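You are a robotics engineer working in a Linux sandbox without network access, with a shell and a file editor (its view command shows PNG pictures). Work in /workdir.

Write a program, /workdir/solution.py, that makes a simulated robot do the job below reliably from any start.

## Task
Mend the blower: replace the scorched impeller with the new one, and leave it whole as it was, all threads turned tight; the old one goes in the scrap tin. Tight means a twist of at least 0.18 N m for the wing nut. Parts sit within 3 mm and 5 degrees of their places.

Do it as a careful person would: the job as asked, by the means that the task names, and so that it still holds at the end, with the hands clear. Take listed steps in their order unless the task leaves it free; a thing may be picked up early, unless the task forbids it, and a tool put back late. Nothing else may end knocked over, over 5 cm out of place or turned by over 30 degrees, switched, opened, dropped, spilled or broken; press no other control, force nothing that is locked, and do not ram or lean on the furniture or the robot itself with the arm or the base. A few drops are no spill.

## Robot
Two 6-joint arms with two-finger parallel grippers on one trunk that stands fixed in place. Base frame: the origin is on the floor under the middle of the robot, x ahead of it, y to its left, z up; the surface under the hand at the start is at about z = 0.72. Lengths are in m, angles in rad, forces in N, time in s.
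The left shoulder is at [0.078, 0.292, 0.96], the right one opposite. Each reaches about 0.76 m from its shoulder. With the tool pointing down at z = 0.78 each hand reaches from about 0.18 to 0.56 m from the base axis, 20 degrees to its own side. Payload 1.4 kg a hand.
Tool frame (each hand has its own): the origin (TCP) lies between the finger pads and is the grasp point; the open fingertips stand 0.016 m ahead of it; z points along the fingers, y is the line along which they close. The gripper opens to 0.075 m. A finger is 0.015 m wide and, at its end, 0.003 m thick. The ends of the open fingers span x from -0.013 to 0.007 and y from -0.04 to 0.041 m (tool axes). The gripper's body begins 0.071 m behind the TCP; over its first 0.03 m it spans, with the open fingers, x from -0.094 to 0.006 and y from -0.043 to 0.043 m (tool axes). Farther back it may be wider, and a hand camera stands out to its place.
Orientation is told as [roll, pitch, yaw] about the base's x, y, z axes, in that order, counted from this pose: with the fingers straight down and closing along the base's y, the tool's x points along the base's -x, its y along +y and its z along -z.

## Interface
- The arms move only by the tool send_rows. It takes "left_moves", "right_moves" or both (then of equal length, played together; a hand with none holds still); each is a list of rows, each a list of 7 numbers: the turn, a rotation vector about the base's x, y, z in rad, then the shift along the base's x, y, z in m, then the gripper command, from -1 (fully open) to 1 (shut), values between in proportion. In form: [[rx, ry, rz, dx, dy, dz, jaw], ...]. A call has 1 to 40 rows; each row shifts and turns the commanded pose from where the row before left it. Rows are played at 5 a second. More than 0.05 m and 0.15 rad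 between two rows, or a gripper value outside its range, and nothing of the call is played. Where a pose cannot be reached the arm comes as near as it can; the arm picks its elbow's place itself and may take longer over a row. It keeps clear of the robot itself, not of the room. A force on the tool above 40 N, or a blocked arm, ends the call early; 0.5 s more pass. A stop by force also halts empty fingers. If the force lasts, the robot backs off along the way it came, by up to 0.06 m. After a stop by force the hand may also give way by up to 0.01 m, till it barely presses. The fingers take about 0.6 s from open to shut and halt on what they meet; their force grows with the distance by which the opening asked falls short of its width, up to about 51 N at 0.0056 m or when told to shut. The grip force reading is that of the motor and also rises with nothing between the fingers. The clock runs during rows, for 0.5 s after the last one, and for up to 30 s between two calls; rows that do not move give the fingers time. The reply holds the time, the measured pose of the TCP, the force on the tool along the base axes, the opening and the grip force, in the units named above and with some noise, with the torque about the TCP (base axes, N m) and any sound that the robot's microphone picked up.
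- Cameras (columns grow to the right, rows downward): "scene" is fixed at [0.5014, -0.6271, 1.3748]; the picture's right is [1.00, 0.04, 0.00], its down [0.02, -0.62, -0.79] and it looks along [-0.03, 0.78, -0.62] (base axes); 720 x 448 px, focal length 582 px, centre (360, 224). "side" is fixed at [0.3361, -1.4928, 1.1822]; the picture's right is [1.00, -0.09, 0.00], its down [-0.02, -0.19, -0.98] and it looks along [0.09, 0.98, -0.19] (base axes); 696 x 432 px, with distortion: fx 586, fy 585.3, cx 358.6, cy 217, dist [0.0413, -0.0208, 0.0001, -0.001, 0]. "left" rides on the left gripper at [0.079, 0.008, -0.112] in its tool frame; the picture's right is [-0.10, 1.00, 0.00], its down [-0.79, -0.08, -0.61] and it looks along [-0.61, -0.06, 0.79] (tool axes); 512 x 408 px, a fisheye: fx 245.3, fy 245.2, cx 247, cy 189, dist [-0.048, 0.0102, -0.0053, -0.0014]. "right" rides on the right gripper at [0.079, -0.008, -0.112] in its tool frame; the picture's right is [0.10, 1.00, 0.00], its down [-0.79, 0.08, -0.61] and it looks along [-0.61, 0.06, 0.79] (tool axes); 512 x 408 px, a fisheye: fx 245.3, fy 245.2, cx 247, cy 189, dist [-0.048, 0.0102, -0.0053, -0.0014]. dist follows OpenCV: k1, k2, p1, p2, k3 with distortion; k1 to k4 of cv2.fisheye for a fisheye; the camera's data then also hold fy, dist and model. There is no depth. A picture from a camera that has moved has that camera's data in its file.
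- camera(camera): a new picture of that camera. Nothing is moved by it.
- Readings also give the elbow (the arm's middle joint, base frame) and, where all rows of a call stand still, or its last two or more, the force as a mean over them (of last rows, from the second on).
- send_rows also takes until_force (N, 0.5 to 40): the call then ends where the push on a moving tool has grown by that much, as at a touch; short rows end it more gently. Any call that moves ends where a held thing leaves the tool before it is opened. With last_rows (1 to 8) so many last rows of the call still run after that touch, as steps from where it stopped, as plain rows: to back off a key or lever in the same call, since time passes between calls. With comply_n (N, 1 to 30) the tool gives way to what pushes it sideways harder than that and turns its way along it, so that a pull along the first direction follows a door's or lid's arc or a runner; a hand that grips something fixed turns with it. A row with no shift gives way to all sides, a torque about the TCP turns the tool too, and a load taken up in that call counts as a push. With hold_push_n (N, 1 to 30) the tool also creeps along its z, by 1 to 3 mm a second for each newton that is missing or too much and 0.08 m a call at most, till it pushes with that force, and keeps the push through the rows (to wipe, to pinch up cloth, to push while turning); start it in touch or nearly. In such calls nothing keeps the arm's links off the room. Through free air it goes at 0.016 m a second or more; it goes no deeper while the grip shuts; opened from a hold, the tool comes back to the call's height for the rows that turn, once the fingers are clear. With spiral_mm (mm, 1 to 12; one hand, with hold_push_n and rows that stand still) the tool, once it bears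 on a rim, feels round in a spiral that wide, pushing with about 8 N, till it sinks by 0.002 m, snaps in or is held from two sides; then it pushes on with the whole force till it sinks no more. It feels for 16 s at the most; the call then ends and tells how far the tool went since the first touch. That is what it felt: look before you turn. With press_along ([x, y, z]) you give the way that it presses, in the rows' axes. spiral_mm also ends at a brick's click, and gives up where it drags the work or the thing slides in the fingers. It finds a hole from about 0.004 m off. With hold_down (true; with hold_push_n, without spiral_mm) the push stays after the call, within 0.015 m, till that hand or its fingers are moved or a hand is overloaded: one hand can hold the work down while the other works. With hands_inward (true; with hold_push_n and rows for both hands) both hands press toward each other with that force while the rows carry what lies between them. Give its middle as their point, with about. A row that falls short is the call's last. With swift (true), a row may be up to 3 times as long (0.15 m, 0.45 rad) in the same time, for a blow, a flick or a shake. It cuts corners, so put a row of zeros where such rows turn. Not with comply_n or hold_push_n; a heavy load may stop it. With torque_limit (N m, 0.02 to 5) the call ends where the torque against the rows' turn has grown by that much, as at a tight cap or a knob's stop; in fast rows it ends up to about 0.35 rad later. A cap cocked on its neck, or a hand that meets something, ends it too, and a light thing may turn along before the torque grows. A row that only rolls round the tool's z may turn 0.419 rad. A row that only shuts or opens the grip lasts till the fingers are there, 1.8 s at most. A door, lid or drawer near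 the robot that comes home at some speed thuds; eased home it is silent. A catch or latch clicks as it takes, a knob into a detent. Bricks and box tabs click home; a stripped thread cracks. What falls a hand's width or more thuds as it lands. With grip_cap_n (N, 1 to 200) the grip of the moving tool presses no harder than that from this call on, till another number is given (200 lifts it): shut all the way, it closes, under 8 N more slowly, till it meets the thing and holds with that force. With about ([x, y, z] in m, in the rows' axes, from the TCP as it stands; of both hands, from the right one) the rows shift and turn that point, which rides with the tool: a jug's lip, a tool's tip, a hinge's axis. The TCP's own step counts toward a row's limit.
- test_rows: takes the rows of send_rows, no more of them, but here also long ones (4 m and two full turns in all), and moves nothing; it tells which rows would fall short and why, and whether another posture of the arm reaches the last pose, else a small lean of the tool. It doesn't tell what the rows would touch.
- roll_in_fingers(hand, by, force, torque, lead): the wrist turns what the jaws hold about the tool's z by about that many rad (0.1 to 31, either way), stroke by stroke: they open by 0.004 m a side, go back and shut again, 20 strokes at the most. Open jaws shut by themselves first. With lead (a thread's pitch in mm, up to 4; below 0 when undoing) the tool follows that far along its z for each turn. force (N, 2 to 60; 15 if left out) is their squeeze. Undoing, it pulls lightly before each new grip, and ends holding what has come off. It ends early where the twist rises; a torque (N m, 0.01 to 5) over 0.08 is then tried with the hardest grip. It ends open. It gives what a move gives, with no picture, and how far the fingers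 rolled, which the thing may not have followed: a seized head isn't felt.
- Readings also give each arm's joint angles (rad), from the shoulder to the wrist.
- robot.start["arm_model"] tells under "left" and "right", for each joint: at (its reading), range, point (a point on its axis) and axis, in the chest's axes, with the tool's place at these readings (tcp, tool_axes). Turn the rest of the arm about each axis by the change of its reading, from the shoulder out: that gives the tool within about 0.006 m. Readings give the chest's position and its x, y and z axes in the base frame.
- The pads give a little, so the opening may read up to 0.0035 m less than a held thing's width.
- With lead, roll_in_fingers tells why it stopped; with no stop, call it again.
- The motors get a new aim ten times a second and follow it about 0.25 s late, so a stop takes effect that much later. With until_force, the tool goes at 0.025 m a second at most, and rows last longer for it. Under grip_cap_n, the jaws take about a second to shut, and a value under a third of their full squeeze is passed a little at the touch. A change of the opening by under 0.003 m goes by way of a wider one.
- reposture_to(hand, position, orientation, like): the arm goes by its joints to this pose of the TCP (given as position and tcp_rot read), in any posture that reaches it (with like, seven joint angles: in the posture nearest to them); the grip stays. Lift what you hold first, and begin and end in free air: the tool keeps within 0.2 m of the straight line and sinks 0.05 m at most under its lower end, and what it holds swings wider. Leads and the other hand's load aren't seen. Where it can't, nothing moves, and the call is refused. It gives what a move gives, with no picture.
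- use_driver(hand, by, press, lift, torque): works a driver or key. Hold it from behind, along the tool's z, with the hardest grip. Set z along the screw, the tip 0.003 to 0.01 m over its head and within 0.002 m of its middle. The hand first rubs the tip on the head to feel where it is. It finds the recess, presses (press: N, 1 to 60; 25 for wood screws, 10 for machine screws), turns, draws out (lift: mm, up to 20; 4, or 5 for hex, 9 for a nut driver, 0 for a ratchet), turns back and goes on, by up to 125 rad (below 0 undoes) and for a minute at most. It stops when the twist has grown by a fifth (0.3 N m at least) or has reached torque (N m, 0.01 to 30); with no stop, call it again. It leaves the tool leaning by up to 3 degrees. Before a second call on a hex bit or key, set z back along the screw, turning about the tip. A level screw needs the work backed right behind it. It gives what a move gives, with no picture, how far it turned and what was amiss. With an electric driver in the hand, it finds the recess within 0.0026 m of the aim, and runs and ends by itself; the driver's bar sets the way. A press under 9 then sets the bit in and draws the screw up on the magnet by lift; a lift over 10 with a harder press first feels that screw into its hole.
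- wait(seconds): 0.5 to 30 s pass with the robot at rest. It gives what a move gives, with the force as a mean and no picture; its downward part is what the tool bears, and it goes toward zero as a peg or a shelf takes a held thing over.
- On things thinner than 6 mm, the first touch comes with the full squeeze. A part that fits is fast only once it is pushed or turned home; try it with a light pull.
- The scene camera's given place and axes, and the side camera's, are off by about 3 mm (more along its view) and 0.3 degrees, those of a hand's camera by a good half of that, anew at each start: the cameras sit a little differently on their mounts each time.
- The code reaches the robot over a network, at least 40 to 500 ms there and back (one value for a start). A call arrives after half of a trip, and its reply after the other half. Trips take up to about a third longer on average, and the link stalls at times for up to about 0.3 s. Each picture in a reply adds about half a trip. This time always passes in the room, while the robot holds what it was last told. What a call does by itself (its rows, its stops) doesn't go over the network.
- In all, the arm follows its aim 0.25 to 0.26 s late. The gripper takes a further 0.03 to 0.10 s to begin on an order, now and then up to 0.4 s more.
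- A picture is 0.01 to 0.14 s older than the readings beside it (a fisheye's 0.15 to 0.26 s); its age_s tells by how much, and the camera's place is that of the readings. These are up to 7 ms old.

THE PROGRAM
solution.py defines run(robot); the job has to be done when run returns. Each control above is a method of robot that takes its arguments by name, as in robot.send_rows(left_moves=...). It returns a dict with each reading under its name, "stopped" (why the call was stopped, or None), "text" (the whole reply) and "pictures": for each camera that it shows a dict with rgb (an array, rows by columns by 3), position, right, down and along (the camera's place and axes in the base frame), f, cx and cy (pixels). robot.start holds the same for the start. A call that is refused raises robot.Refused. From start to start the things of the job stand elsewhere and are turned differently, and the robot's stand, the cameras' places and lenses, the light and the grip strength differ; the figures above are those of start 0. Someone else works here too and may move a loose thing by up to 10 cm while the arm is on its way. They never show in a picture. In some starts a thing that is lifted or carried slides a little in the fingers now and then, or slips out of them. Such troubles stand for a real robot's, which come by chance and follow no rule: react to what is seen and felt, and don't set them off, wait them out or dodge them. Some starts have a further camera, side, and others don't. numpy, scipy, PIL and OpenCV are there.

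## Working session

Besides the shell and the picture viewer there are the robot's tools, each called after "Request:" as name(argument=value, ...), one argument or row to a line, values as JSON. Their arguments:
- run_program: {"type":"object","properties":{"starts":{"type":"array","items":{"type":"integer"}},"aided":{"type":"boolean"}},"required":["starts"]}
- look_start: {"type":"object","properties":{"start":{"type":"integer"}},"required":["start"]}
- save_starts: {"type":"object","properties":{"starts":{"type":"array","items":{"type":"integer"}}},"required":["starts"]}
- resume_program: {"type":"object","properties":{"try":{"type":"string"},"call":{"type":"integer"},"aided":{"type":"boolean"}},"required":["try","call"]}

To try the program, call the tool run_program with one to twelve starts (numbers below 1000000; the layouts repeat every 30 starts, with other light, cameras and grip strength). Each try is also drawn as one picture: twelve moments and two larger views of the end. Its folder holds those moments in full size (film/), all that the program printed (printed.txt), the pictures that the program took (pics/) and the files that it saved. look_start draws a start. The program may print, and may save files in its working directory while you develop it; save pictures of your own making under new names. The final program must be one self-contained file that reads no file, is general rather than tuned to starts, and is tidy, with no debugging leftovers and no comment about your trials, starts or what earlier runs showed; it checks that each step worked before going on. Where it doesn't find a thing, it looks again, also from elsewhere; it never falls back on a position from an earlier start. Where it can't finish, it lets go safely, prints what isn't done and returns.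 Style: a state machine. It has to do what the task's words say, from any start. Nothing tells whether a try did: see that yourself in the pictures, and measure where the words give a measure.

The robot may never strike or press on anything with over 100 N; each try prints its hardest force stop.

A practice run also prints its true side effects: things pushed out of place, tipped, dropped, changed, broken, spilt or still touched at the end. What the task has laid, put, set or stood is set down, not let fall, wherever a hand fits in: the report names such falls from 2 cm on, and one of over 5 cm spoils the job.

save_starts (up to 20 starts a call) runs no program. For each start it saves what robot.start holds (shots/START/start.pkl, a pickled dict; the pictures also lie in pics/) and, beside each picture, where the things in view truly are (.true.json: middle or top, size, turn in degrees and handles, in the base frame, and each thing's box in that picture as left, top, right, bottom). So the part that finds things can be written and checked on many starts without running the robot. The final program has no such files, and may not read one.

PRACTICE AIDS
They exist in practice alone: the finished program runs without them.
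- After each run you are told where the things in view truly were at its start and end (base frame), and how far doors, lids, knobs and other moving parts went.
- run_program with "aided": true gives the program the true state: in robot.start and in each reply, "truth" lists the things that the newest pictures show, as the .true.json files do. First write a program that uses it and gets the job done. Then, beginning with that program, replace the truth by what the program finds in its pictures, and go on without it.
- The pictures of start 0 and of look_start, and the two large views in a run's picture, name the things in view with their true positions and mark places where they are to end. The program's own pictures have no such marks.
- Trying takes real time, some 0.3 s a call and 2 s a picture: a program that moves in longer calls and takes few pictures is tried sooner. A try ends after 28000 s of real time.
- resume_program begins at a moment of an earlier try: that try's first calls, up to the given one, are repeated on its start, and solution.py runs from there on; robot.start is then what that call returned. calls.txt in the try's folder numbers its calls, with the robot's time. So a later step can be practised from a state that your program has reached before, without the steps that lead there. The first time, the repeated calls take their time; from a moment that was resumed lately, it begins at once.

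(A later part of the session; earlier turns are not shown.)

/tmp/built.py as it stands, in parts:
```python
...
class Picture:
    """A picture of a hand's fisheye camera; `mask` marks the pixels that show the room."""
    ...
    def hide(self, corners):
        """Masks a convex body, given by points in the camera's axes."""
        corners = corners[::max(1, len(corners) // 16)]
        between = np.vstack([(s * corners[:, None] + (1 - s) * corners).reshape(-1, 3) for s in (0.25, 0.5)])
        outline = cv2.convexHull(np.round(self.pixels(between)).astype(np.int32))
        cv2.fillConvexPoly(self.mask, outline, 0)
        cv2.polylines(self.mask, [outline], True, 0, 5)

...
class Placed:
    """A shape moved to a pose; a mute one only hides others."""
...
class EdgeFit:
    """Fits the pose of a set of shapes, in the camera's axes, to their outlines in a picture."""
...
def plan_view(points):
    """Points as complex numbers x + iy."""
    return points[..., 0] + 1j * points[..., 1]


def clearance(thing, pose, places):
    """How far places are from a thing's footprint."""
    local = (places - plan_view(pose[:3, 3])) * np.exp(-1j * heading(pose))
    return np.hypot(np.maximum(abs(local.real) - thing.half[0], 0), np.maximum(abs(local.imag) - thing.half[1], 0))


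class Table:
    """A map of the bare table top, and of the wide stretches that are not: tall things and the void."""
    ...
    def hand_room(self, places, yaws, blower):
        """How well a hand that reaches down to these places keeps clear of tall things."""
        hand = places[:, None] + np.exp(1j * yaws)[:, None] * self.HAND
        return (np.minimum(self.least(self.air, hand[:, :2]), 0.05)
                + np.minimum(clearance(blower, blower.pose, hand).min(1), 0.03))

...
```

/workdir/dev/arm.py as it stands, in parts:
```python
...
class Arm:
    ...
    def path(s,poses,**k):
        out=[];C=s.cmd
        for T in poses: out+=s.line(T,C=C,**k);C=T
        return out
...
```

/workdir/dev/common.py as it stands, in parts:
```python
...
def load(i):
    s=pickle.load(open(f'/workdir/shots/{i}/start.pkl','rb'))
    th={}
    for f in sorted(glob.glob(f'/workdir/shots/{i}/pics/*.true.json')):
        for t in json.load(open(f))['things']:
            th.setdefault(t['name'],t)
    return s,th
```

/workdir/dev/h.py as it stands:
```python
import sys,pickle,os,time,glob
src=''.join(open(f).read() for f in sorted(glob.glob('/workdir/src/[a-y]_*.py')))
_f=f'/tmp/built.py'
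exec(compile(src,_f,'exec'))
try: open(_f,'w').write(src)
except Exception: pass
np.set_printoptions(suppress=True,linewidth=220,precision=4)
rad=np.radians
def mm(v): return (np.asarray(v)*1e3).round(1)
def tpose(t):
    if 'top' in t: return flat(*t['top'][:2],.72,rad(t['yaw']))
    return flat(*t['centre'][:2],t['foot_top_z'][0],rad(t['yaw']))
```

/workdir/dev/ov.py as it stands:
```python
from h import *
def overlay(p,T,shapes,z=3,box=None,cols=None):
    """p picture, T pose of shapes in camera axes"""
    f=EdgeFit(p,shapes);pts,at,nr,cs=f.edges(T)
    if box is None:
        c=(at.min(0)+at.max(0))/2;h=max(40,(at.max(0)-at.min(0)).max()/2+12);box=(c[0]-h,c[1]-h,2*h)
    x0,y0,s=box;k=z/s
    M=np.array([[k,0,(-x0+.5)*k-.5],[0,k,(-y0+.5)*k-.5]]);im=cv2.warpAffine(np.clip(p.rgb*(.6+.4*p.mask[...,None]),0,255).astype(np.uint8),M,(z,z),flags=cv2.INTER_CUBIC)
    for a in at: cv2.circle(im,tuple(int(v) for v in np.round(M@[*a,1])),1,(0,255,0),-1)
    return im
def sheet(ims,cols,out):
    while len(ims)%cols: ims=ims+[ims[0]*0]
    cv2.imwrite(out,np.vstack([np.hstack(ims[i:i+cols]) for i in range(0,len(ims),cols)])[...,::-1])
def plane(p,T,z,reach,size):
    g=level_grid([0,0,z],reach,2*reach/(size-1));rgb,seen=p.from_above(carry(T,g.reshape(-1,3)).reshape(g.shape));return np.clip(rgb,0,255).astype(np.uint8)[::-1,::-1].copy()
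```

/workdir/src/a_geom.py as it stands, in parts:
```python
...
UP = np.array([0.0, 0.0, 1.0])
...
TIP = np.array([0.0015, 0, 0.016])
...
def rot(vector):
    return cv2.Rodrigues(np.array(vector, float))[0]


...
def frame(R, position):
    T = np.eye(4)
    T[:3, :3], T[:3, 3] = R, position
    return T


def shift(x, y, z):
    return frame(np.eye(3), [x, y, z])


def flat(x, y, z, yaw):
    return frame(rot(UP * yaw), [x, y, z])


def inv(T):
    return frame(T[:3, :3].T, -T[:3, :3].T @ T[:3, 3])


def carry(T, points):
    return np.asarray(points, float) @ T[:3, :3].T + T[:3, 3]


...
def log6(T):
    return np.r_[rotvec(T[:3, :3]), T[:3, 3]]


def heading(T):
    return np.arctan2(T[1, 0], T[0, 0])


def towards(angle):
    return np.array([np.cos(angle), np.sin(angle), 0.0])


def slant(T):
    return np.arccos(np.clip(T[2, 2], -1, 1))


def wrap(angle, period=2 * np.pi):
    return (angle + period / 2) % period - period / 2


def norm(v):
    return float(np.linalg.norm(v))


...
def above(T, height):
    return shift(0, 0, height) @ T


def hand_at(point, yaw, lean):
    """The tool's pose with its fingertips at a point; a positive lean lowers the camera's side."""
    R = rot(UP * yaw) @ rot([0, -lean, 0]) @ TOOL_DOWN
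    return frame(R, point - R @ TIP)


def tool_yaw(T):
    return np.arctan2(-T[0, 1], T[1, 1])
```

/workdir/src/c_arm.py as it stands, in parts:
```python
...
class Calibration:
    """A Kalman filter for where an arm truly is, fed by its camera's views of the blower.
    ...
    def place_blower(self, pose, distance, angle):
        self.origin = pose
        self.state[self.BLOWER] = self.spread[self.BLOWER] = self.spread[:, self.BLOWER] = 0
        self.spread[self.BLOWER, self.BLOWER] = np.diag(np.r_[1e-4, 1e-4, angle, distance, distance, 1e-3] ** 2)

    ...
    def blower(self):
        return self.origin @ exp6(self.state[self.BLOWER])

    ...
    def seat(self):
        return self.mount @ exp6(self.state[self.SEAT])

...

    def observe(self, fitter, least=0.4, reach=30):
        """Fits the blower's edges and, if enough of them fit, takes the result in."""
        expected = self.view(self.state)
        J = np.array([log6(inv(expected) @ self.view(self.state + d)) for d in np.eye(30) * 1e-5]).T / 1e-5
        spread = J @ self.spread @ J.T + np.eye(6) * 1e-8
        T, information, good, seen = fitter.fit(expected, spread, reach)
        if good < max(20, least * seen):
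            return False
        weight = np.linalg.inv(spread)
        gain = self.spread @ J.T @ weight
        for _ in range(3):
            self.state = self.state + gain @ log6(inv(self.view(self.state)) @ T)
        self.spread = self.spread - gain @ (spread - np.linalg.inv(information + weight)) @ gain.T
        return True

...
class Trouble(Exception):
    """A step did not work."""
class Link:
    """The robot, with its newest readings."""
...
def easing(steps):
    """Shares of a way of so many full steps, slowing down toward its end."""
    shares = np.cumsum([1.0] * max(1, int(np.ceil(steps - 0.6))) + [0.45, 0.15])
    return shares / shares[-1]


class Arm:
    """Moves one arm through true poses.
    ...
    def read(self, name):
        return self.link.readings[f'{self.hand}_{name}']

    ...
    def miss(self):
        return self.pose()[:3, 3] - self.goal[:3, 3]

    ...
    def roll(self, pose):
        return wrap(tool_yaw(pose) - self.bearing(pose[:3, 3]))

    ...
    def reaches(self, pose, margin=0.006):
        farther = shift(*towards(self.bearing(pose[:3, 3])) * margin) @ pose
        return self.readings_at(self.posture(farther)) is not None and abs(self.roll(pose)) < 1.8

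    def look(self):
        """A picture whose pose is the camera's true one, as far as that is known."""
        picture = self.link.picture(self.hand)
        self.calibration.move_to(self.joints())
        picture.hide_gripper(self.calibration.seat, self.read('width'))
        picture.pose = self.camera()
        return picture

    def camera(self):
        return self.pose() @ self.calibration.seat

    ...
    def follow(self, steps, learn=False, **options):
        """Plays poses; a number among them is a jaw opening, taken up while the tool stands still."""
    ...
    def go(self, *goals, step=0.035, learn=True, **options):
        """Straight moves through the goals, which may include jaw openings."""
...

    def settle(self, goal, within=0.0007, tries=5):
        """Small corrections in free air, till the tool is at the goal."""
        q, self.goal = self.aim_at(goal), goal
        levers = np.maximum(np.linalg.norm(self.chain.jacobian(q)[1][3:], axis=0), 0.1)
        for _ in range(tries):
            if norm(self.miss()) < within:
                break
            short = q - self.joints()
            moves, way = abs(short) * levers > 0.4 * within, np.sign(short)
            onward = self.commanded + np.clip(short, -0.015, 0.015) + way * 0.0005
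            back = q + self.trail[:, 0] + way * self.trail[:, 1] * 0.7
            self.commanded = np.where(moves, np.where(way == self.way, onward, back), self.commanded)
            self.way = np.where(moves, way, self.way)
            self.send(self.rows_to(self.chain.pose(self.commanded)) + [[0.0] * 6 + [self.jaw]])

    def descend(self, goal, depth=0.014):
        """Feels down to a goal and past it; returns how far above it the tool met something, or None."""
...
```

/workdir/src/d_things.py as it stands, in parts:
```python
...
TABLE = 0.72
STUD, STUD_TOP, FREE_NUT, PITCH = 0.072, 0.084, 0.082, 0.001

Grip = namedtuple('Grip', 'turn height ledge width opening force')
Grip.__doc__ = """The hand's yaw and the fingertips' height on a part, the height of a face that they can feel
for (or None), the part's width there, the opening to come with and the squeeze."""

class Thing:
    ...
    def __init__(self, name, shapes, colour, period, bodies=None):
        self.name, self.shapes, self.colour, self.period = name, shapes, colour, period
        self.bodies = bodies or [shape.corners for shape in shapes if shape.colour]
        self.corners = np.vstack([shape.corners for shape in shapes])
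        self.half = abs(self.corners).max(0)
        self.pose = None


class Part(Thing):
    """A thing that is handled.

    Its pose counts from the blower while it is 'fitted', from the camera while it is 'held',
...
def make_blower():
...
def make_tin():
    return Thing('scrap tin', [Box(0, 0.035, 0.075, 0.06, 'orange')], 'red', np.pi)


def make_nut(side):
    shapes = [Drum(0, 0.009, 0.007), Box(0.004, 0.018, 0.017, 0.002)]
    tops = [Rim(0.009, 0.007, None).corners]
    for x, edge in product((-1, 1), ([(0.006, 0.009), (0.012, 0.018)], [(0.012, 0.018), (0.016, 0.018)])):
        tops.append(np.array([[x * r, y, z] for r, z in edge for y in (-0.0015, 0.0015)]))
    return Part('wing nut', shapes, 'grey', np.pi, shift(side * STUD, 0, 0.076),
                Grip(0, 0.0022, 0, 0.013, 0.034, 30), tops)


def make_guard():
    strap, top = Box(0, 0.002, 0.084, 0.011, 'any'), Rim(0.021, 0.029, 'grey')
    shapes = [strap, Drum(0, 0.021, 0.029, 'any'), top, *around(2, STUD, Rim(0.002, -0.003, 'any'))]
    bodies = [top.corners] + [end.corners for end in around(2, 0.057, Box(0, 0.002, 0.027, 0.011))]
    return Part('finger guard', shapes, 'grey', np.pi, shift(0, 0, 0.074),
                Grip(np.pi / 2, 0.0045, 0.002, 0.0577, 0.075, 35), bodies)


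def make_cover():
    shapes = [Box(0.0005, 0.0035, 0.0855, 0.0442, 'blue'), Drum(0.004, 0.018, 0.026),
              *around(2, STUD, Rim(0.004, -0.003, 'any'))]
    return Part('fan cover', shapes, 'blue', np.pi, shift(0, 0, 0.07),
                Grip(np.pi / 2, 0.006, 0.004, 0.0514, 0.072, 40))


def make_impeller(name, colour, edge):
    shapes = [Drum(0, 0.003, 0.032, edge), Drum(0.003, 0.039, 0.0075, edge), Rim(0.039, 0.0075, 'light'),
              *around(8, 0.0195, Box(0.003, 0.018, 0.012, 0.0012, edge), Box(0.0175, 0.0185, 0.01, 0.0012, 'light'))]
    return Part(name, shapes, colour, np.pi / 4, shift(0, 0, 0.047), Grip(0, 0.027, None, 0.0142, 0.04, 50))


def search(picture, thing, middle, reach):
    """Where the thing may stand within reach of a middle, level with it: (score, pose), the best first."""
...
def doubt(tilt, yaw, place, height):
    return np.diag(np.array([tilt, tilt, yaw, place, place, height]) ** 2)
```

```bash
cd /workdir; for i in 0 1 2 3 4 5 6 7 8 9 10 11; do echo "$i: $(head -1 runs/017_start$i/out.txt | sed 's/array//g') $(cut -c1-1 runs/017_start$i/out.txt | tail -6 | tr -d '\n') $(tail -1 runs/017_start$i/out.txt)"; done
```

```text
0: [(([483.9,  77.2]), 135)] 4.011907656999999 TTTTTT True [466.   68.5] 133.9 [-1.  -0.5  0.3 -0.8 -0.5 -0.9]
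1: [(([415.1,   7.6]), 120)] 4.20769029 TTTTTT True [411.6  30.1] 119.8 [-0.1 -0.8 -0.5 -0.5 -0.2 -0.7]
2: [(([367.1,  99.9]), 128)] 4.538065658 TTTTTT True [362.7  91.3] 127.7 [-1.7  0.4 -2.3  2.7 -0.1 -1.3]
3: [(([481.2, 167.9]), 164)] 4.163230649 TTTTTT True [481.2 168.9] 165.8 [-2.5 -1.3  0.1 -1.1  0.2 -2.1]
4: [(([498.6, 161.6]), 157)] 4.268755962 TTTTTT True [472.9 161.9] 156.2 [-4.2  3.5  3.4 -0.6 -0.7 -1.6]
5: [(([522.4, 194. ]), 162)] 4.298188473 TTTTTT True [489.  187.1] 160.7 [-1.6  1.5  2.5 -0.9 -0.3 -0. ]
6: [(([521.5, 110.8]), 72)] 4.243708482000001 TTTTTT True [526.2 121.3] 69.9 [ 0.3 -1.  -0.  -1.1 -0.  -0.7]
7: [(([399. ,  22.2]), 153), (([445.4,   0.4]), 153)] 4.2388539640000005 TTTTTT True [382.   43.1] 156.5 [-0.6  0.1  0.6 -0.8 -1.  -3.3]
8: [(([341.3,  57.1]), 128)] 4.064330485999999 TTTTTT True [343.2  56.3] 127.5 [-3.1  0.1  0.6 -0.8  0.3 -0.4]
9: [(([513.2, 137.8]), 158)] 4.234085574 TFTTTT True [467.6 149.6] 158.8 [ 0.5  1.9  0.8  1.  -0.5 -2.6]
10: [(([358.1,  58.8]), 150)] 4.139039728999999 TTTTTT True [386.7  34.7] 149.2 [-0.7  0.7  0.7 -0.1  0.1  0.4]
11: [(([564.6,  75.5]), 68)] 4.385057197 TTTTTT True [537.6 111. ] 68.1 [ 0.2  0.8  0.3  0.4 -0.3 -1.7]
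```

```bash
cd /workdir; python3 - <<'E'
s=open('src/d_things.py').read()
s=s.replace("""        self.half = abs(self.corners).max(0)
        self.pose = None
""","""        self.half = abs(self.corners).max(0)
        self.state, self.pose = 'loose', None

    def alike(self, pose):
        \"\"\"The poses that look the same as this one, which is the first.\"\"\"
        return [pose @ flat(0, 0, 0, turn) for turn in np.arange(0, 6.28, self.period)]
""")
s=s.replace("Grip = namedtuple('Grip', 'turn height ledge width opening force')","Grip = namedtuple('Grip', 'turn height ledge width opening')")
s=s.replace("the part's width there, the opening to come with and the squeeze.","the part's width there and the opening to come with.")
for a in ("0.034, 30)","0.075, 35)","0.072, 40)","0.04, 50)"): s=s.replace(a,a.split(',')[0]+')')
open('src/d_things.py','w').write(s)
s=open('src/a_geom.py').read()
s=s.replace("def hand_at(","""def levelled(T):
    return flat(*T[:3, 3], heading(T))


def turned(T, point, angle):
    \"\"\"A pose turned about the upright line through a point.\"\"\"
    return flat(*point, angle) @ shift(*-point) @ T


def apart(A, B):
    return norm((A - B)[:2, 3])


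def hand_at(""")
open('src/a_geom.py','w').write(s)
s=open('src/c_arm.py').read()
s=s.replace("""    def look(self):
""","""    def nearest(self, pose):
        \"\"\"The pose, drawn back toward the shoulder till it is in reach.\"\"\"
        back = -towards(self.bearing(pose[:3, 3]))
        poses = (shift(*back * way) @ pose for way in np.arange(0, 0.3, 0.005))
        return next((pose for pose in poses if self.reaches(pose, 0.003)), pose)

    def look(self):
""")
open('src/c_arm.py','w').write(s)
E
rm src/f_job.py
cat > src/f_eyes.py <<'E'


# ---------------------------------------------------------------- keeping track of the things

TRAVEL = TABLE + 0.112


class Eyes:
    """Finds and follows the things with the working hand's camera."""

    def __init__(self, arm):
        self.arm, self.calibration = arm, arm.calibration
        self.blower, self.tin, self.table = make_blower(), make_tin(), None
        self.nuts, self.guard, self.cover = [make_nut(1), make_nut(-1)], make_guard(), make_cover()
        self.old = make_impeller('scorched impeller', 'brown', 'any')
        self.new = make_impeller('new impeller', 'orange', 'orange')
        self.new.state, self.new.pose = 'loose', None
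        self.parts = [self.cover, self.guard, *self.nuts, self.old, self.new]

    def held(self):
        return next((part for part in self.parts if part.state == 'held'), None)

    def where(self, thing):
        """A thing's pose in the base frame."""
        if thing.state == 'fitted':
            return self.blower.pose @ thing.pose
        return self.arm.camera() @ thing.pose if thing.state == 'held' else thing.pose

    def look(self):
        """A picture; a part in the hand is measured in it and then masked."""
        picture, part = self.arm.look(), self.held()
        if part:
            fit = EdgeFit(picture, part.shapes).fit(part.pose, doubt(0.03, 0.04, 0.002, 0.002), 16)
            if fit.good > max(20, 0.3 * fit.seen):
                part.pose = fit.pose
            for shape in part.shapes:
                picture.hide(carry(part.pose, shape.corners))
        return picture

    def see_blower(self, picture=None, reach=30):
        """Corrects the arm's calibration by a view of the blower; returns whether it was seen."""
        picture = picture or self.look()
        shapes = self.blower.shapes + [Placed(part.pose, shape, mute=part is not self.cover)
                                       for part in self.parts if part.state == 'fitted' for shape in part.shapes]
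        seen = self.calibration.observe(EdgeFit(picture, shapes), reach)
        picture.pose, self.blower.pose = self.arm.camera(), self.calibration.blower
        return seen

    def hover(self, point, height, roll=0.0, lean=0.2):
        pose = hand_at([*point[:2], TABLE + height], self.arm.bearing(point) + roll, lean)
        return self.arm.nearest(shift(*-0.02 * towards(self.arm.bearing(point))) @ pose)

    def sweep(self):
        """Pictures of the whole table from above."""
        bearings = sorted(np.radians([-50, -20, 10, 40, 65]), reverse=self.arm.bearing(self.arm.pose()[:3, 3]) > 0.1)
        pictures = []
        for bearing in bearings:
            self.arm.travel(hand_at(self.arm.base + 0.25 * towards(bearing) + (TABLE + 0.27) * UP, bearing, 0.35),
                            TRAVEL + 0.03)
            pictures.append(self.look())
        return pictures

    def sightings(self, picture, thing, middle, reach):
        """Poses of a thing near a middle that its colour and its edges bear out, as (score, pose)."""
        found = []
        for score, pose in search(picture, thing, middle, reach):
            if thing in self.nuts:
                others = [other for other in self.parts if other is not thing and other.state == 'loose']
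                if score > 0.6 and all(other.pose is None or clearance(other, other.pose, plan_view(pose[:3, 3])) > 0.004
                                       for other in others):
                    found.append((score, pose))
            elif score > 0.4:
                spread = doubt(0.08 if thing.period < 1 else 0.03, 0.1, 0.005, 0.004)
                fit = EdgeFit(picture, thing.shapes).fit(inv(picture.pose) @ pose, spread, 10, 0.05)
                if fit.good > max(15, 0.33 * fit.seen):
                    found.append((score * fit.good / fit.seen, picture.pose @ fit.pose))
        return sorted(found, key=lambda match: -match[0])

    def candidates(self, pictures, thing, farthest, level=0.0):
        """Where the thing may stand, anywhere on the table, the likeliest first."""
        found = []
        for picture, distance in product(pictures, np.arange(0.3, farthest, 0.15)):
            ahead = towards(np.arctan2(picture.pose[1, 2], picture.pose[0, 2]))
            found += self.sightings(picture, thing, self.arm.base + distance * ahead + (TABLE + level) * UP, 0.15)
        poses = [pose for _, pose in sorted(found, key=lambda match: -match[0])
                 if apart(pose, shift(*self.arm.base)) < farthest]
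        return [pose for i, pose in enumerate(poses) if all(apart(pose, other) > 0.05 for other in poses[:i])]

    def find_blower(self):
        """Finds the blower and calibrates the arm by views of it from several sides."""
        for pose in self.candidates(self.sweep(), self.blower, 0.62)[:3]:
            if self.blower.pose is not None and np.cos(heading(pose) - heading(self.blower.pose)) < 0:
                pose = pose @ flat(0, 0, 0, np.pi)
            self.calibration.place_blower(flat(*pose[:2, 3], TABLE, heading(pose)), 0.015, 0.1)
            seen = 0
            for view in ((0.2, 0, 0.1), (0.16, 0, 0.3), (0.13, -1.3, 0.2), (0.13, 1.3, 0.2), (0.12, 0, 0)):
                self.arm.go(self.hover(self.calibration.blower[:3, 3], *view))
                seen += self.see_blower(reach=60 if seen < 2 else 30)
                if not seen:
                    break
            if seen >= 3:
                return
        raise Trouble('the blower was not found')

    def find(self, thing):
        """Measures a thing from where the hand is; returns how far it is from where it was taken to be."""
        before, picture = self.where(thing), self.look()
        if thing.state == 'fitted':
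            self.see_blower(picture)
            return apart(self.where(thing), before)
        for reach in (0.02, 0.13):
            for _, pose in self.sightings(picture, thing, before[:3, 3], reach):
                thing.pose = max(thing.alike(pose), key=lambda pose: np.cos(heading(pose) - heading(before)))
                return apart(thing.pose, before)
        raise Trouble(f'the {thing.name} is not where it was')

    def survey(self):
        """Maps the table, and finds the tin and the loose parts that are still needed."""
        pictures = self.sweep()
        self.table = Table(pictures)
        for thing, farthest in ((self.tin, 0.85), (self.new, 0.7)):
            if thing.state == 'loose':
                thing.pose = next(iter(self.candidates(pictures, thing, farthest)), None)
                if thing.pose is None:
                    raise Trouble(f'the {thing.name} was not found')
        for part in self.parts:
            part.spot = None
        for part in (self.cover, self.guard, *self.nuts):
            if part.state == 'fitted':
                self.spot_for(part)

    def spot_for(self, part):
        """The place on the table that is kept for a part."""
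        if part.spot is None:
            others = [other for other in self.parts if other is not part]
            taken = [(other, other.pose) for other in others if other.state == 'loose']
            taken += [(other, other.spot) for other in others if other.spot is not None]
            part.spot = self.table.spot_for(part, self.arm.base, self.blower, taken + [(self.blower, self.blower.pose)])
        return part.spot
E
cat > src/g_hand.py <<'E'


# ---------------------------------------------------------------- handling parts

TIP_CORNER = np.array([0.005, 0, 0.016])
PECKS = [(0, 0), (0, 0)] + [(radius * np.cos(angle), radius * np.sin(angle)) for radius in (0.0022, 0.004)
                            for angle in np.radians([0, 180, 60, 240, 120, 300])]


class Hand:
    """Picks parts up, sets them down and fits them."""

    def __init__(self, arm, eyes):
        self.arm, self.eyes = arm, eyes

    def travel(self, goal):
        part = self.eyes.held()
        self.arm.travel(goal, TRAVEL + (part.grip.height if part else 0))

    def feel_cover(self):
        """Touches the cover, which tells where the fingertips are in the camera's view."""
        arm, eyes = self.arm, self.eyes
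        corners = [np.array([x, y, 0.074]) for x in (-0.055, 0.055) for y in (-0.03, 0.03)]
        corner = min(corners, key=lambda corner: norm(carry(eyes.blower.pose, corner) - arm.base))
        arm.follow([0.02])
        for height in (0.03, 0.012):
            point = carry(eyes.blower.pose, corner)
            goal = hand_at(point, arm.bearing(point), 0.3)
            self.travel(above(goal, height))
            eyes.see_blower()
        met = arm.descend(goal)
        if met is None or met > 0.008:
            raise Trouble('the cover was not felt where it was seen')
        eyes.see_blower()
        arm.calibration.feel(TIP_CORNER, 0.074)
        arm.go(above(goal, 0.03), learn=False)

    def easiest(self, poses):
        """Of several poses of the tool, the one in reach with the most room and the least roll."""
        poses = [pose for pose in poses if self.arm.reaches(pose) and self.arm.reaches(above(pose, 0.03), 0)]
        if not poses:
            return None
        tips = np.array([plan_view(pose[:3, 3]) for pose in poses])
        room = self.eyes.table.hand_room(tips, np.array([tool_yaw(pose) for pose in poses]), self.eyes.blower)
        room *= np.array([pose[2, 3] < TABLE + 0.07 for pose in poses])
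        return poses[np.argmax(room - 0.01 * abs(np.array([self.arm.roll(pose) for pose in poses])))]

    def grip_for(self, part, leans):
        pose = self.eyes.where(part)
        if slant(pose) < 0.09:
            pose = levelled(pose)
        for lean in leans:
            grip = hand_at(part.grip.height * UP, part.grip.turn, lean)
            goal = self.easiest([alike @ grip for alike in part.alike(pose)])
            if goal is not None:
                return goal
        raise Trouble(f'the {part.name} is out of reach')

    def approach(self, part, leans):
        """Brings the open fingers just above a part, following it if it has moved; returns the grip's pose."""
        self.arm.follow([part.grip.opening])
        height = 0.06
        for _ in range(6):
            self.travel(self.arm.nearest(above(self.grip_for(part, leans), height)))
            moved = self.eyes.find(part)
            goal = self.grip_for(part, leans)
            if height < 0.03 and moved < 0.005 and abs(wrap(tool_yaw(goal) - tool_yaw(self.arm.pose()))) < 0.2:
                return goal
            height = 0.06 if moved > 0.015 else 0.021
        raise Trouble(f'the {part.name} could not be followed')

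    def pick(self, part, leans=(0.2, 0.35, 0.5)):
        arm, grip = self.arm, part.grip
        goal = self.approach(part, leans)
        arm.go(above(goal, 0.014), step=0.01, learn=False)
        arm.settle(above(goal, 0.014), 0.001)
        if grip.ledge is not None:
            gap = carry(goal, TIP_CORNER)[2] - self.eyes.where(part)[2, 3] - grip.ledge
            met = arm.descend(above(goal, -gap))
            if met is None or met > 0.007:
                raise Trouble(f'the {part.name} was not felt where it was seen')
            goal = above(goal, met)
            if part.state == 'loose':
                part.pose = above(part.pose, met)
        arm.go(goal, step=0.008, learn=False)
        if norm(arm.miss()) > 0.006:
            raise Trouble(f'the fingers met something at the {part.name}')
        arm.settle(goal)
        if self.eyes.find(part) > 0.005:
            raise Trouble(f'the {part.name} has moved')
        arm.follow([0.0], grip_cap_n=45)
        if abs(arm.read('width') - grip.width) > 0.003:
            raise Trouble(f'the grip on the {part.name} missed')
        self.take_over(part)
        self.lift(part, 0.045)

    def take_over(self, part):
        """Notes that a part now moves with the hand, midway between the fingers."""
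        local = inv(self.arm.pose()) @ self.eyes.where(part)
        local[1, 3] -= carry(local, part.grip.height * UP)[1]
        part.state, part.pose, self.width = 'held', inv(self.arm.calibration.seat) @ local, self.arm.read('width')

    def holds(self):
        return abs(self.arm.read('width') - self.width) < 0.004

    def lift(self, part, height):
        self.arm.go(self.arm.nearest(above(self.arm.pose(), height)), step=0.008, learn=False)
        if not self.holds() or self.arm.miss()[2] < -0.012:
            raise Trouble(f'the {part.name} did not come along')
        self.eyes.look()

    def holding(self, part, pose):
        """The tool's pose that puts the held part in this one."""
        return pose @ inv(self.arm.calibration.seat @ part.pose)

    def putting(self, part, pose):
        """The tool's pose that puts the held part in this pose, the same way round if that is feasible."""
        goals = [self.holding(part, alike) for alike in part.alike(pose)]
        goal = self.easiest(goals[:1] if part.period > 1 else goals)
        goal = self.easiest(goals) if goal is None else goal
        if goal is None:
            raise Trouble(f'the place for the {part.name} is out of reach')
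        return goal

    def let_go(self, part, wider=0.02):
        """Eases the push on a held part that rests on something, and opens the fingers."""
        arm = self.arm
        here = arm.pose()
        arm.follow([here, here])
        part.state, part.pose = 'loose', self.eyes.where(part)
        arm.follow([min(arm.read('width') + wider, 0.075)])

    def set_down(self, part):
        arm, spot = self.arm, self.eyes.spot_for(part)
        self.travel(above(self.putting(part, spot), 0.04))
        self.eyes.look()
        met = arm.descend(self.putting(part, spot), 0.02)
        if met is None or met > 0.01 or not self.holds():
            raise Trouble(f'the {part.name} did not come to rest on the table')
        self.let_go(part)
        arm.go(above(arm.pose(), 0.06), step=0.02, learn=False)

    def over_tin(self, part):
        """The tool's pose that rests the held part in the tin, tilted as little as the arm's reach allows."""
        middle = self.eyes.tin.pose[:3, 3]
        bearing = self.arm.bearing(middle)
        upright = self.holding(part, np.eye(4))
        sideways = flat(0, 0, 0, bearing - np.pi / 2 - tool_yaw(upright))
        for inset, tilt in product((0.012, 0.024), np.arange(0.2, 0.86, 0.05)):
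            pose = frame(rot(-tilt * towards(bearing + np.pi / 2)), middle - inset * tilt / 0.7 * towards(bearing))
            pose = pose @ sideways
            goal = self.holding(part, above(pose, TABLE + 0.004 - carry(pose, part.corners)[:, 2].min()))
            if self.arm.reaches(goal, 0.012) and self.arm.reaches(above(goal, 0.05)):
                return goal
        raise Trouble('the scrap tin is out of reach')

    def scrap(self, part):
        arm = self.arm
        for _ in range(3):
            self.travel(above(self.over_tin(part), 0.05))
            if self.eyes.find(self.eyes.tin) < 0.015:
                break
        goal = self.over_tin(part)
        arm.go(above(goal, 0.04), step=0.015, learn=False)
        met = arm.descend(goal, 0.03)
        if met is None or met > 0.018 or not self.holds():
            raise Trouble(f'the {part.name} did not come to rest in the tin')
        self.let_go(part, 0.016)
        part.pose = flat(*part.pose[:2, 3], TABLE + 0.004, 0)
        arm.go(shift(*-0.04 * arm.pose()[:3, 2] + 0.02 * UP) @ arm.pose(), step=0.015, learn=False)

    def fit(self, part):
        """Lowers a held part into its place on the blower, trying beside it where it does not go in."""
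        arm, eyes = self.arm, self.eyes
        clear = 0.03 if part is eyes.new else 0.019
        self.travel(above(self.putting(part, eyes.blower.pose @ part.home), clear + 0.025))
        if not eyes.see_blower():
            raise Trouble('the blower is not where it was')
        for x, y in PECKS:
            for step in (0.012, 0.004):
                goal = self.putting(part, eyes.blower.pose @ shift(y, x, 0) @ part.home)
                arm.go(above(goal, clear), step=step, learn=False)
                if step > 0.01:
                    eyes.see_blower()
            arm.settle(above(goal, clear))
            arm.link.heard = ''
            met = arm.descend(goal)
            if part is eyes.new and met is not None and met < 0.008:
                arm.go(above(goal, met - 0.016), step=0.004, learn=False)
                met = arm.pose()[2, 3] - goal[2, 3] if 'snap' in arm.link.heard else None
            if not self.holds():
                raise Trouble(f'the {part.name} slipped')
            if met is not None and met < 0.0045:
                self.let_go(part)
                arm.go(arm.nearest(above(arm.pose(), 0.05)), step=0.015, learn=False)
                return
            arm.go(above(arm.pose(), 0.015), step=0.008, learn=False)
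        raise Trouble(f'the {part.name} does not go into its place')


# ---------------------------------------------------------------- turning wing nuts

class Spanner:
    """Turns wing nuts stroke by stroke; a nut's pose keeps count of its height and of its wings' way."""

    OPEN, TIGHT = 0.046, 0.45

    def __init__(self, arm, eyes, hand):
        self.arm, self.eyes, self.hand = arm, eyes, hand
        self.trim = 0.0

    def stroke_for(self, nut):
        """The longest stroke, and the hand's lean for it, that the arm reaches at a nut's stud."""
        foot = (self.eyes.blower.pose @ nut.home)[:3, 3]
        for span, lean in ((np.pi, 0.3), (np.pi / 2, 0.3), (np.pi / 2, 0.4), (np.pi / 2, 0.5)):
            if all(self.arm.reaches(hand_at(foot + z * UP, self.arm.bearing(foot) + side * (span / 2 + 0.06), lean), 0.008)
                   for side in (-1, 1) for z in (0, 0.02)):
                return span, lean
        raise Trouble('a wing nut is out of reach')

    def swing(self, nut, angle, rise, step, **options):
        """Turns the hand about a nut's stud; returns whether a torque limit stopped it."""
        stud, start = (self.eyes.blower.pose @ nut.home)[:3, 3], self.arm.goal
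        poses = [above(turned(start, stud, angle * s), rise * s) for s in easing(abs(angle) / step)]
        return self.arm.follow(poses, swift=step > 0.15, **options)

    def grip_pose(self, nut, way):
        span, lean = self.stroke_for(nut)
        pose = self.eyes.where(nut)
        first = self.arm.bearing(pose[:3, 3]) - way * (span / 2 + 0.06)
        tips = max(nut.home[2, 3] + nut.grip.height, nut.pose[2, 3] + 0.0014) + self.trim
        return hand_at(carry(self.eyes.blower.pose, [*nut.home[:2, 3], tips]),
                       first + way * (way * (heading(pose) - first) % span), lean)

    def grip(self, nut, way):
        """Takes hold of a nut on its stud, by its boss or by its wing tips, for a stroke that way."""
        arm = self.arm
        for _ in range(6):
            goal, here = self.grip_pose(nut, way), arm.pose()
            arm.follow([here, self.OPEN])
            if apart(goal, here) > 0.015:
                for height in (0.05, 0.022):
                    self.hand.travel(arm.nearest(above(self.grip_pose(nut, way), height)))
                    if not self.eyes.see_blower() and height > 0.03:
                        raise Trouble('the blower is not where it was')
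                arm.go(above(self.grip_pose(nut, way), 0.004), step=0.008, learn=False)
            else:
                arm.follow([above(here, 0.002), above(here, 0.004)])
                self.swing(nut, arm.roll(goal) - arm.roll(here), goal[2, 3] - here[2, 3], 0.3)
            self.eyes.see_blower()
            goal = self.grip_pose(nut, way)
            arm.go(goal, step=0.004, learn=False)
            arm.settle(goal)
            arm.follow([0.0], grip_cap_n=45)
            width = arm.read('width')
            if abs(width - nut.grip.width) < 0.003 or abs(width - 0.033) < 0.004:
                wings = tool_yaw(arm.pose()) + (np.pi / 2 if width > 0.02 else 0)
                nut.pose = flat(*nut.pose[:3, 3], wings - heading(self.eyes.blower.pose))
                return
            self.trim = np.clip(self.trim + (0.0008 if width > nut.grip.width else -0.0008), -0.0025, 0.0025)
        raise Trouble('the fingers find no hold on a wing nut')

    def turn(self, nut, angle, step=0.13, **options):
        """Turns a gripped nut; returns whether a torque limit stopped it."""
        before = self.arm.roll(self.arm.pose())
        stopped = self.swing(nut, angle, angle / (2 * np.pi) * PITCH, step, **options)
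        if nut.state == 'fitted':
            angle = self.arm.roll(self.arm.pose()) - before
            nut.pose = nut.pose @ flat(0, 0, angle / (2 * np.pi) * PITCH, angle)
            nut.pose[2, 3] = np.clip(nut.pose[2, 3], nut.home[2, 3], FREE_NUT)
        return stopped

    def room(self, nut, way):
        """How far the hand can still turn that way."""
        return self.stroke_for(nut)[0] / 2 - way * self.arm.roll(self.arm.goal)

    def comes_free(self):
        """Tries a gripped nut with a light pull."""
        here = self.arm.pose()
        self.arm.go(above(here, 0.01), step=0.005, learn=False)
        if self.arm.pose()[2, 3] - here[2, 3] > 0.005:
            return True
        self.arm.follow([here, here])
        return False

    def undo(self, nut):
        """Unscrews a nut and lifts it off."""
        for _ in range(int(9 * 2 * np.pi / self.stroke_for(nut)[0])):
            self.grip(nut, 1)
            self.turn(nut, self.room(nut, 1), 0.13 if nut.pose[2, 3] < nut.home[2, 3] + 0.0003 else 0.3)
            if nut.pose[2, 3] > FREE_NUT - 0.0007:
                on_stud = nut.pose
                self.hand.take_over(nut)
                if self.comes_free():
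                    self.hand.lift(nut, 0.02)
                    return
                nut.state, nut.pose = 'fitted', on_stud
        raise Trouble('a wing nut does not come off')

    def start(self, nut):
        """Sets a held nut on its stud and turns it till the thread takes."""
        arm, eyes, span = self.arm, self.eyes, self.stroke_for(nut)[0]

        def on_stud(x=0.0, y=0.0):
            stud = carry(eyes.blower.pose, [*nut.home[:2, 3], FREE_NUT])
            yaw = arm.bearing(stud) + span / 2
            upright = self.hand.holding(nut, np.eye(4))
            return flat(*stud, yaw) @ flat(x, y, 0, -tool_yaw(upright)) @ upright

        self.hand.travel(arm.nearest(above(on_stud(), 0.035)))
        if not eyes.see_blower():
            raise Trouble('the blower is not where it was')
        for x, y in PECKS:
            arm.go(above(on_stud(x, y), 0.011), step=0.01, learn=False)
            eyes.see_blower()
            goal = on_stud(x, y)
            arm.go(above(goal, 0.006), step=0.004, learn=False)
            arm.settle(above(goal, 0.006))
            met = arm.descend(goal, 0.009)
            if met is not None and -0.003 < met < 0.004:
                arm.follow([above(goal, min(met, 0.001) - 0.004)] * 2)
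                self.turn(nut, -span)
                if not self.comes_free():
                    wings = heading(eyes.where(nut)) - heading(eyes.blower.pose)
                    nut.state, nut.pose = 'fitted', flat(*nut.home[:2, 3], FREE_NUT - span / (2 * np.pi) * PITCH, wings)
                    return
                self.swing(nut, span, 0.002, 0.3)
            else:
                arm.go(above(arm.pose(), 0.012), step=0.006, learn=False)
            if not self.hand.holds():
                raise Trouble('a wing nut slipped')
        raise Trouble('a wing nut does not take its thread')

    def tighten(self, nut):
        """Screws a nut down till the twist shows that it is tight."""
        arm = self.arm
        for _ in range(int(9 * 2 * np.pi / self.stroke_for(nut)[0])):
            self.grip(nut, -1)
            if self.turn(nut, -self.room(nut, -1), torque_limit=0.2):
                while abs(arm.read('moment')[2]) < self.TIGHT and self.room(nut, -1) > 0:
                    self.turn(nut, -0.1)
            if abs(arm.read('moment')[2]) >= self.TIGHT:
                here = arm.pose()
                arm.follow([here, here, self.OPEN])
                arm.go(arm.nearest(above(here, 0.04)), step=0.015, learn=False)
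                return
        raise Trouble('a wing nut does not get tight')
E
cat > src/h_job.py <<'E'


# ---------------------------------------------------------------- the job

class Job:
    """The state machine; each state is a method that returns the next one, and trouble leads to `recover`."""

    TRIES = 5

    def __init__(self, robot):
        self.link = Link(robot)
        self.arm = Arm(self.link, 'left')
        self.eyes = eyes = Eyes(self.arm)
        self.hand = Hand(self.arm, eyes)
        self.spanner = Spanner(self.arm, eyes, self.hand)
        stack = [eyes.cover, eyes.guard, *eyes.nuts]
        self.steps = ([(part, 'on the table') for part in stack[::-1]] + [(eyes.old, 'in the tin')]
                      + [(part, 'on the blower') for part in [eyes.new] + stack])
        self.state, self.failures = self.make_room, 0

    def run(self):
        while self.state:
            self.advance()

    def advance(self):
        try:
            self.state = self.state()
        except Trouble as trouble:
            print(f'Trouble: {trouble}.')
            self.failures += 1
            self.state = self.recover if self.failures < self.TRIES else self.give_up

    def make_room(self):
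        idle = Arm(self.link, 'right')
        idle.go(hand_at(idle.base + [0.16, 0, TABLE + 0.245], 0, 0))
        return self.calibrate

    def calibrate(self):
        self.eyes.find_blower()
        if self.eyes.guard.state == 'fitted':
            self.hand.feel_cover()
        return self.survey

    def survey(self):
        self.eyes.survey()
        return self.take

    def take(self):
        part, place = self.steps[0]
        if part not in self.eyes.nuts:
            self.hand.pick(part)
        elif part.state == 'loose':
            self.hand.pick(part, [self.spanner.stroke_for(part)[1]])
        elif place == 'on the table':
            self.spanner.undo(part)
        return self.deliver

    def deliver(self):
        part, place = self.steps[0]
        if place == 'on the table':
            self.hand.set_down(part)
        elif place == 'in the tin':
            self.hand.scrap(part)
        elif part in self.eyes.nuts:
            if part.state == 'held':
                self.spanner.start(part)
            self.spanner.tighten(part)
        else:
            self.hand.fit(part)
        return self.check

    def check(self):
        (part, place), eyes = self.steps[0], self.eyes
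        if place == 'on the table':
            eyes.find(part)
        elif place == 'in the tin':
            eyes.find(part)
            if clearance(eyes.tin, eyes.tin.pose, plan_view(part.pose[:3, 3])) > 0:
                raise Trouble(f'the {part.name} lies beside the tin')
            part.state = 'scrapped'
        elif part not in eyes.nuts:
            eyes.find(part)
            print('CHECK', mm(log6(inv(eyes.blower.pose @ part.home) @ part.pose)))
            part.state, part.pose = 'fitted', part.home
        self.steps, self.failures = self.steps[1:], 0
        return self.take if self.steps else self.finish

    def recover(self):
        return self.give_up

    def finish(self):
        here = self.arm.pose()
        self.arm.travel(hand_at(self.arm.base + [0.22, 0, TABLE + 0.27], 0, 0), TRAVEL + 0.03)

    def give_up(self):
        for part, place in self.steps:
            print(f'Not done: the {part.name} is not {place}.')


def run(robot):
    Job(robot).run()
E
python3 - <<'E'
s=open('/workdir/src/c_arm.py').read()
s=s.replace("def observe(self, fitter, least=0.4, reach=30):","def observe(self, fitter, reach):").replace("max(20, least * seen)","max(20, 0.4 * seen)")
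s=s.replace("""    def settle(self,""","""    def travel(self, goal, height):
        \"\"\"Goes to a goal; unless that is close by, with the fingertips at this height or more on the way.\"\"\"
        here, way = self.pose(), []
        if apart(here, goal) > 0.03 or abs(self.roll(here) - self.roll(goal)) > 0.5:
            rises = [(pose, height - carry(pose, TIP)[2]) for pose in (here, goal)]
            way = [self.nearest(above(pose, rise)) for pose, rise in rises if rise > 0.003]
        self.go(*way, goal)

    def settle(self,""")
open('/workdir/src/c_arm.py','w').write(s)
E
cat > dev/w.py <<'E'
# dev wrapper: logging, checkpoints, resume
from h import *
import h,traceback,functools
G={'n':0,'truth':[],'job':None}
def out(*a): print(f"[{G['n']} {G['job'].link.readings['time_s']:.0f}]",*a)
def tr(name): return [t for t in G['truth'] if t['name']==name]
NAMES={'fan cover':'blue fan cover','new impeller':'impeller'}
def wrapm(cls,name,after):
    f=getattr(cls,name)
    @functools.wraps(f)
    def g(self,*a,**k):
        r=f(self,*a,**k)
        try: after(self,r,*a,**k)
        except Exception: traceback.print_exc(file=sys.stdout)
        return r
    setattr(cls,name,g)
def called(link,r,name,**k):
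    G['n']+=1
    if 'truth' in r and name=='camera': G['truth']=r['truth']
    x=[l for l in r['text'].split('\n') if l.strip() and not l.startswith(('left_','right_','chest','time','left joints','right joints'))]
    if name!='camera' and (x or r['stopped']): out('   >',r['stopped'],x,'M',r['left_moment'],'w',r['left_width'])
    if 'grip_cap_n' in k: out('   grip',r['left_width'],r['left_grip_force'],'miss',mm(G['job'].arm.miss()),'tipB',tipB())
    if name=='camera':
        p=r['pictures']['left'];G['last']=({a:b for a,b in p.items() if a!='rgb'},np.asarray(p['rgb']))
def tipB():
    j=G['job']
    return mm(carry(inv(j.arm.calibration.blower)@j.arm.pose(),TIP))
def trueB():
    if 'B' not in G:
        t=tr('blue fan cover')
        if not t: return None
        G['B']=flat(*t[0]['centre'][:2],.72,rad(t[0]['yaw']))
    j=G['job'];B=G['B']
    return B if np.cos(heading(B)-heading(j.arm.calibration.blower))>0 else B@flat(0,0,0,np.pi)
def versus(part):
    j=G['job'];B=trueB();ts=tr(NAMES.get(part.name,part.name))
    if B is None or not ts or part.pose is None: return ''
    E=inv(j.arm.calibration.blower)@j.eyes.where(part);Ts=[(inv(B)@tpose(t),t) for t in ts];T,t=min(Ts,key=lambda x:apart(x[0],E))
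    return f"true {mm(T[:3,3])} yaw {np.degrees(heading(T)):.0f} tilt {t.get('tilt')} err {mm((E-T)[:3,3])} {np.degrees(wrap(heading(E)-heading(T),part.period)):.0f}deg slant {np.degrees(slant(E)):.1f}"
def looked(e,p):
    part=e.held();meta,rgb=G['last'];d=os.path.join('looks');os.makedirs(d,exist_ok=True)
    pickle.dump(dict(meta=meta,png=cv2.imencode('.png',rgb)[1],gains=e.arm.link.gains,pose=p.pose,tool=e.arm.pose(),seat=e.calibration.seat,width=e.arm.read('width'),B=e.calibration.blower,truth=G['truth'],parts=[(x.name,x.state,x.pose) for x in e.parts+[e.tin]]),open(f"{d}/{G['n']}.pkl",'wb'))
    if part: L=e.calibration.seat@part.pose;out('   held',part.name,'grip pt',mm(carry(L,part.grip.height*UP)),'ytilt',np.degrees(L[1,2]).round(1),versus(part))
wrapm(Link,'call',called);wrapm(Eyes,'look',looked)
wrapm(Eyes,'find',lambda e,r,t:out('   find',t.name,t.state,mm(r),versus(t)))
wrapm(Arm,'descend',lambda a,r,*x:out('   met',None if r is None else mm(r),'miss',mm(a.miss()),'F',a.read('contact_force')))
wrapm(Spanner,'comes_free',lambda s,r:out('   free',r))
wrapm(Spanner,'turn',lambda s,r,nut,angle,*a,**k:out('   turn',round(np.degrees(angle)),r,'z',mm(nut.pose[2,3]) if nut.state=='fitted' else '','Mz',s.arm.read('moment')[2],'miss',mm(s.arm.miss()),'w',s.arm.read('width'),'trim',mm(s.trim)))
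wrapm(Eyes,'survey',lambda e,r:[out('   spot',p.name,mm(p.spot[:2,3]),round(np.degrees(heading(p.spot)))) for p in e.parts if p.spot is not None])
_obs=Calibration.observe
def observe(c,fitter,reach):
    j=G['job'];t0=tipB();f=fitter.fit
    def spy(*a,**k): fitter.res=f(*a,**k);return fitter.res
    fitter.fit=spy;ok=_obs(c,fitter,reach);d=tipB()-t0
    if not ok or abs(d).max()>1.2: out('   see',ok,int(fitter.res.good),fitter.res.seen,'tip',tipB(),'corr',d.round(1))
    return ok
Calibration.observe=observe
_feel=Calibration.feel
def feel(c,*a): t0=tipB();_feel(c,*a);out('   feel corr',(tipB()-t0).round(1),'seat',mm(c.state[c.SEAT]))
Calibration.feel=feel
Link.__getstate__=lambda s:{k:v for k,v in s.__dict__.items() if k!='robot'}
def play(robot,resume=None,until=None,prepare=None):
    sys.stdout=open('out.txt','w',1)
    if resume:
        job,g=pickle.load(open(resume,'rb'));G.update(g);job.link.robot=robot
        if 'left_position' in robot.start: job.link.readings=robot.start
    else: job=Job(robot)
    G['job']=job
    if prepare: prepare(job)
    try:
        while job.state:
            s=job.state.__name__;out(s.upper(),*((job.steps[0][0].name,job.steps[0][1]) if job.steps else ()),len(job.steps))
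            os.makedirs('ck',exist_ok=True);pickle.dump((job,{k:v for k,v in G.items() if k in('n','B','truth')}),open(f"ck/{G['n']}.pkl",'wb'))
            if until and until(job): break
            job.advance()
    except Exception: traceback.print_exc(file=sys.stdout)
    out('END')
E
cat > solution.py <<'E'
import sys; sys.path.insert(0,'/workdir/dev')
import w
def run(robot): w.play(robot)
E
cd dev; python3 -c "import w"; cat > t6.py <<'E'
# replay of run 017 surveys: table maps and spots
from ov import *
from common import load
ims=[]
for i in range(12):
    start,log=pickle.load(open(f'/workdir/runs/017_start{i}/log.pkl','rb'));s,th=load(i)
    class Rb: pass
    Rb.start=start;link=Link(Rb);a=Arm(link,'left');e=Eyes(a);c=a.calibration;it=iter(log)
    def pic(h): r=next(it);link.readings=r;return Picture(r['pictures']['left'],link.gains)
    link.picture=pic;e.sweep=lambda:[e.look() for _ in range(5)]
    cs=e.candidates(e.sweep(),e.blower,.62);c.place_blower(flat(*cs[0][:2,3],TABLE,heading(cs[0])),.015,.1);ok=[int(e.see_blower(reach=60)) for _ in range(6)]
    t0=time.time()
    try: e.survey()
    except Trouble as x: print(x)
    B=tpose(th['blue fan cover']);B[2,3]=TABLE
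    if np.cos(heading(B)-heading(c.blower))<0:B=B@flat(0,0,0,np.pi)
    X=c.blower@inv(B)
    print(i,len(cs),ok,*[(mm((t.pose-X@tpose(th[n]))[:3,3]),round(np.degrees(slant(t.pose)))) for t,n in((e.tin,'scrap tin'),(e.new,'impeller')) if t.pose is not None],round(time.time()-t0,1))
    t=e.table;im=np.dstack([(t.room>0)*120+60,(t.air>0)*100+(t.room>0)*60+40,(t.air>0)*60]).astype(np.uint8);im=cv2.resize(im,None,fx=2,fy=2,interpolation=0)
    def draw(T,hx,hy,col):
        z=(plan_view(carry(T,[[hx,hy,0],[hx,-hy,0],[-hx,-hy,0],[-hx,hy,0]]))-t.places[0,0])/t.CELL*2;cv2.polylines(im,[np.int32(np.c_[z.imag,z.real])],True,col)
    for p in e.parts:
        if p.spot is not None: draw(p.spot,*p.half[:2],(0,0,255))
    draw(c.blower,.105,.062,(0,0,0));draw(shift(*a.base),.01,.01,(255,255,255))
    if 'leaflet' in th: draw(X@tpose(th['leaflet']),.21,.096,(255,0,0))
    ims.append(im[::-1,::-1][:400,:400].copy())
sheet(ims,4,'/tmp/a.png')
E
python3 t6.py
```

```text
Traceback (most recent call last):
  File "/workdir/dev/t6.py", line 11, in <module>
    cs=e.candidates(e.sweep(),e.blower,.62);c.place_blower(flat(*cs[0][:2,3],TABLE,heading(cs[0])),.015,.1);ok=[int(e.see_blower(reach=60)) for _ in range(6)]
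                    ~~~~~~~^^
  File "/workdir/dev/t6.py", line 10, in <lambda>
    link.picture=pic;e.sweep=lambda:[e.look() for _ in range(5)]
                                     ~~~~~~^^
  File "/tmp/built.py", line 1050, in look
    picture, part = self.arm.look(), self.held()
                    ~~~~~~~~~~~~~^^
  File "/tmp/built.py", line 740, in look
    self.calibration.move_to(self.joints())
                             ~~~~~~~~~~~^^
  File "/tmp/built.py", line 696, in joints
    coarse = np.array(self.read('joint angles'))[JOINTS]
                      ~~~~~~~~~^^^^^^^^^^^^^^^^
  File "/tmp/built.py", line 689, in read
    return self.link.readings[f'{self.hand}_{name}']
           ~~~~~~~~~~~~~~~~~~^^^^^^^^^^^^^^^^^^^^^^^
KeyError: 'left_joint angles'
```

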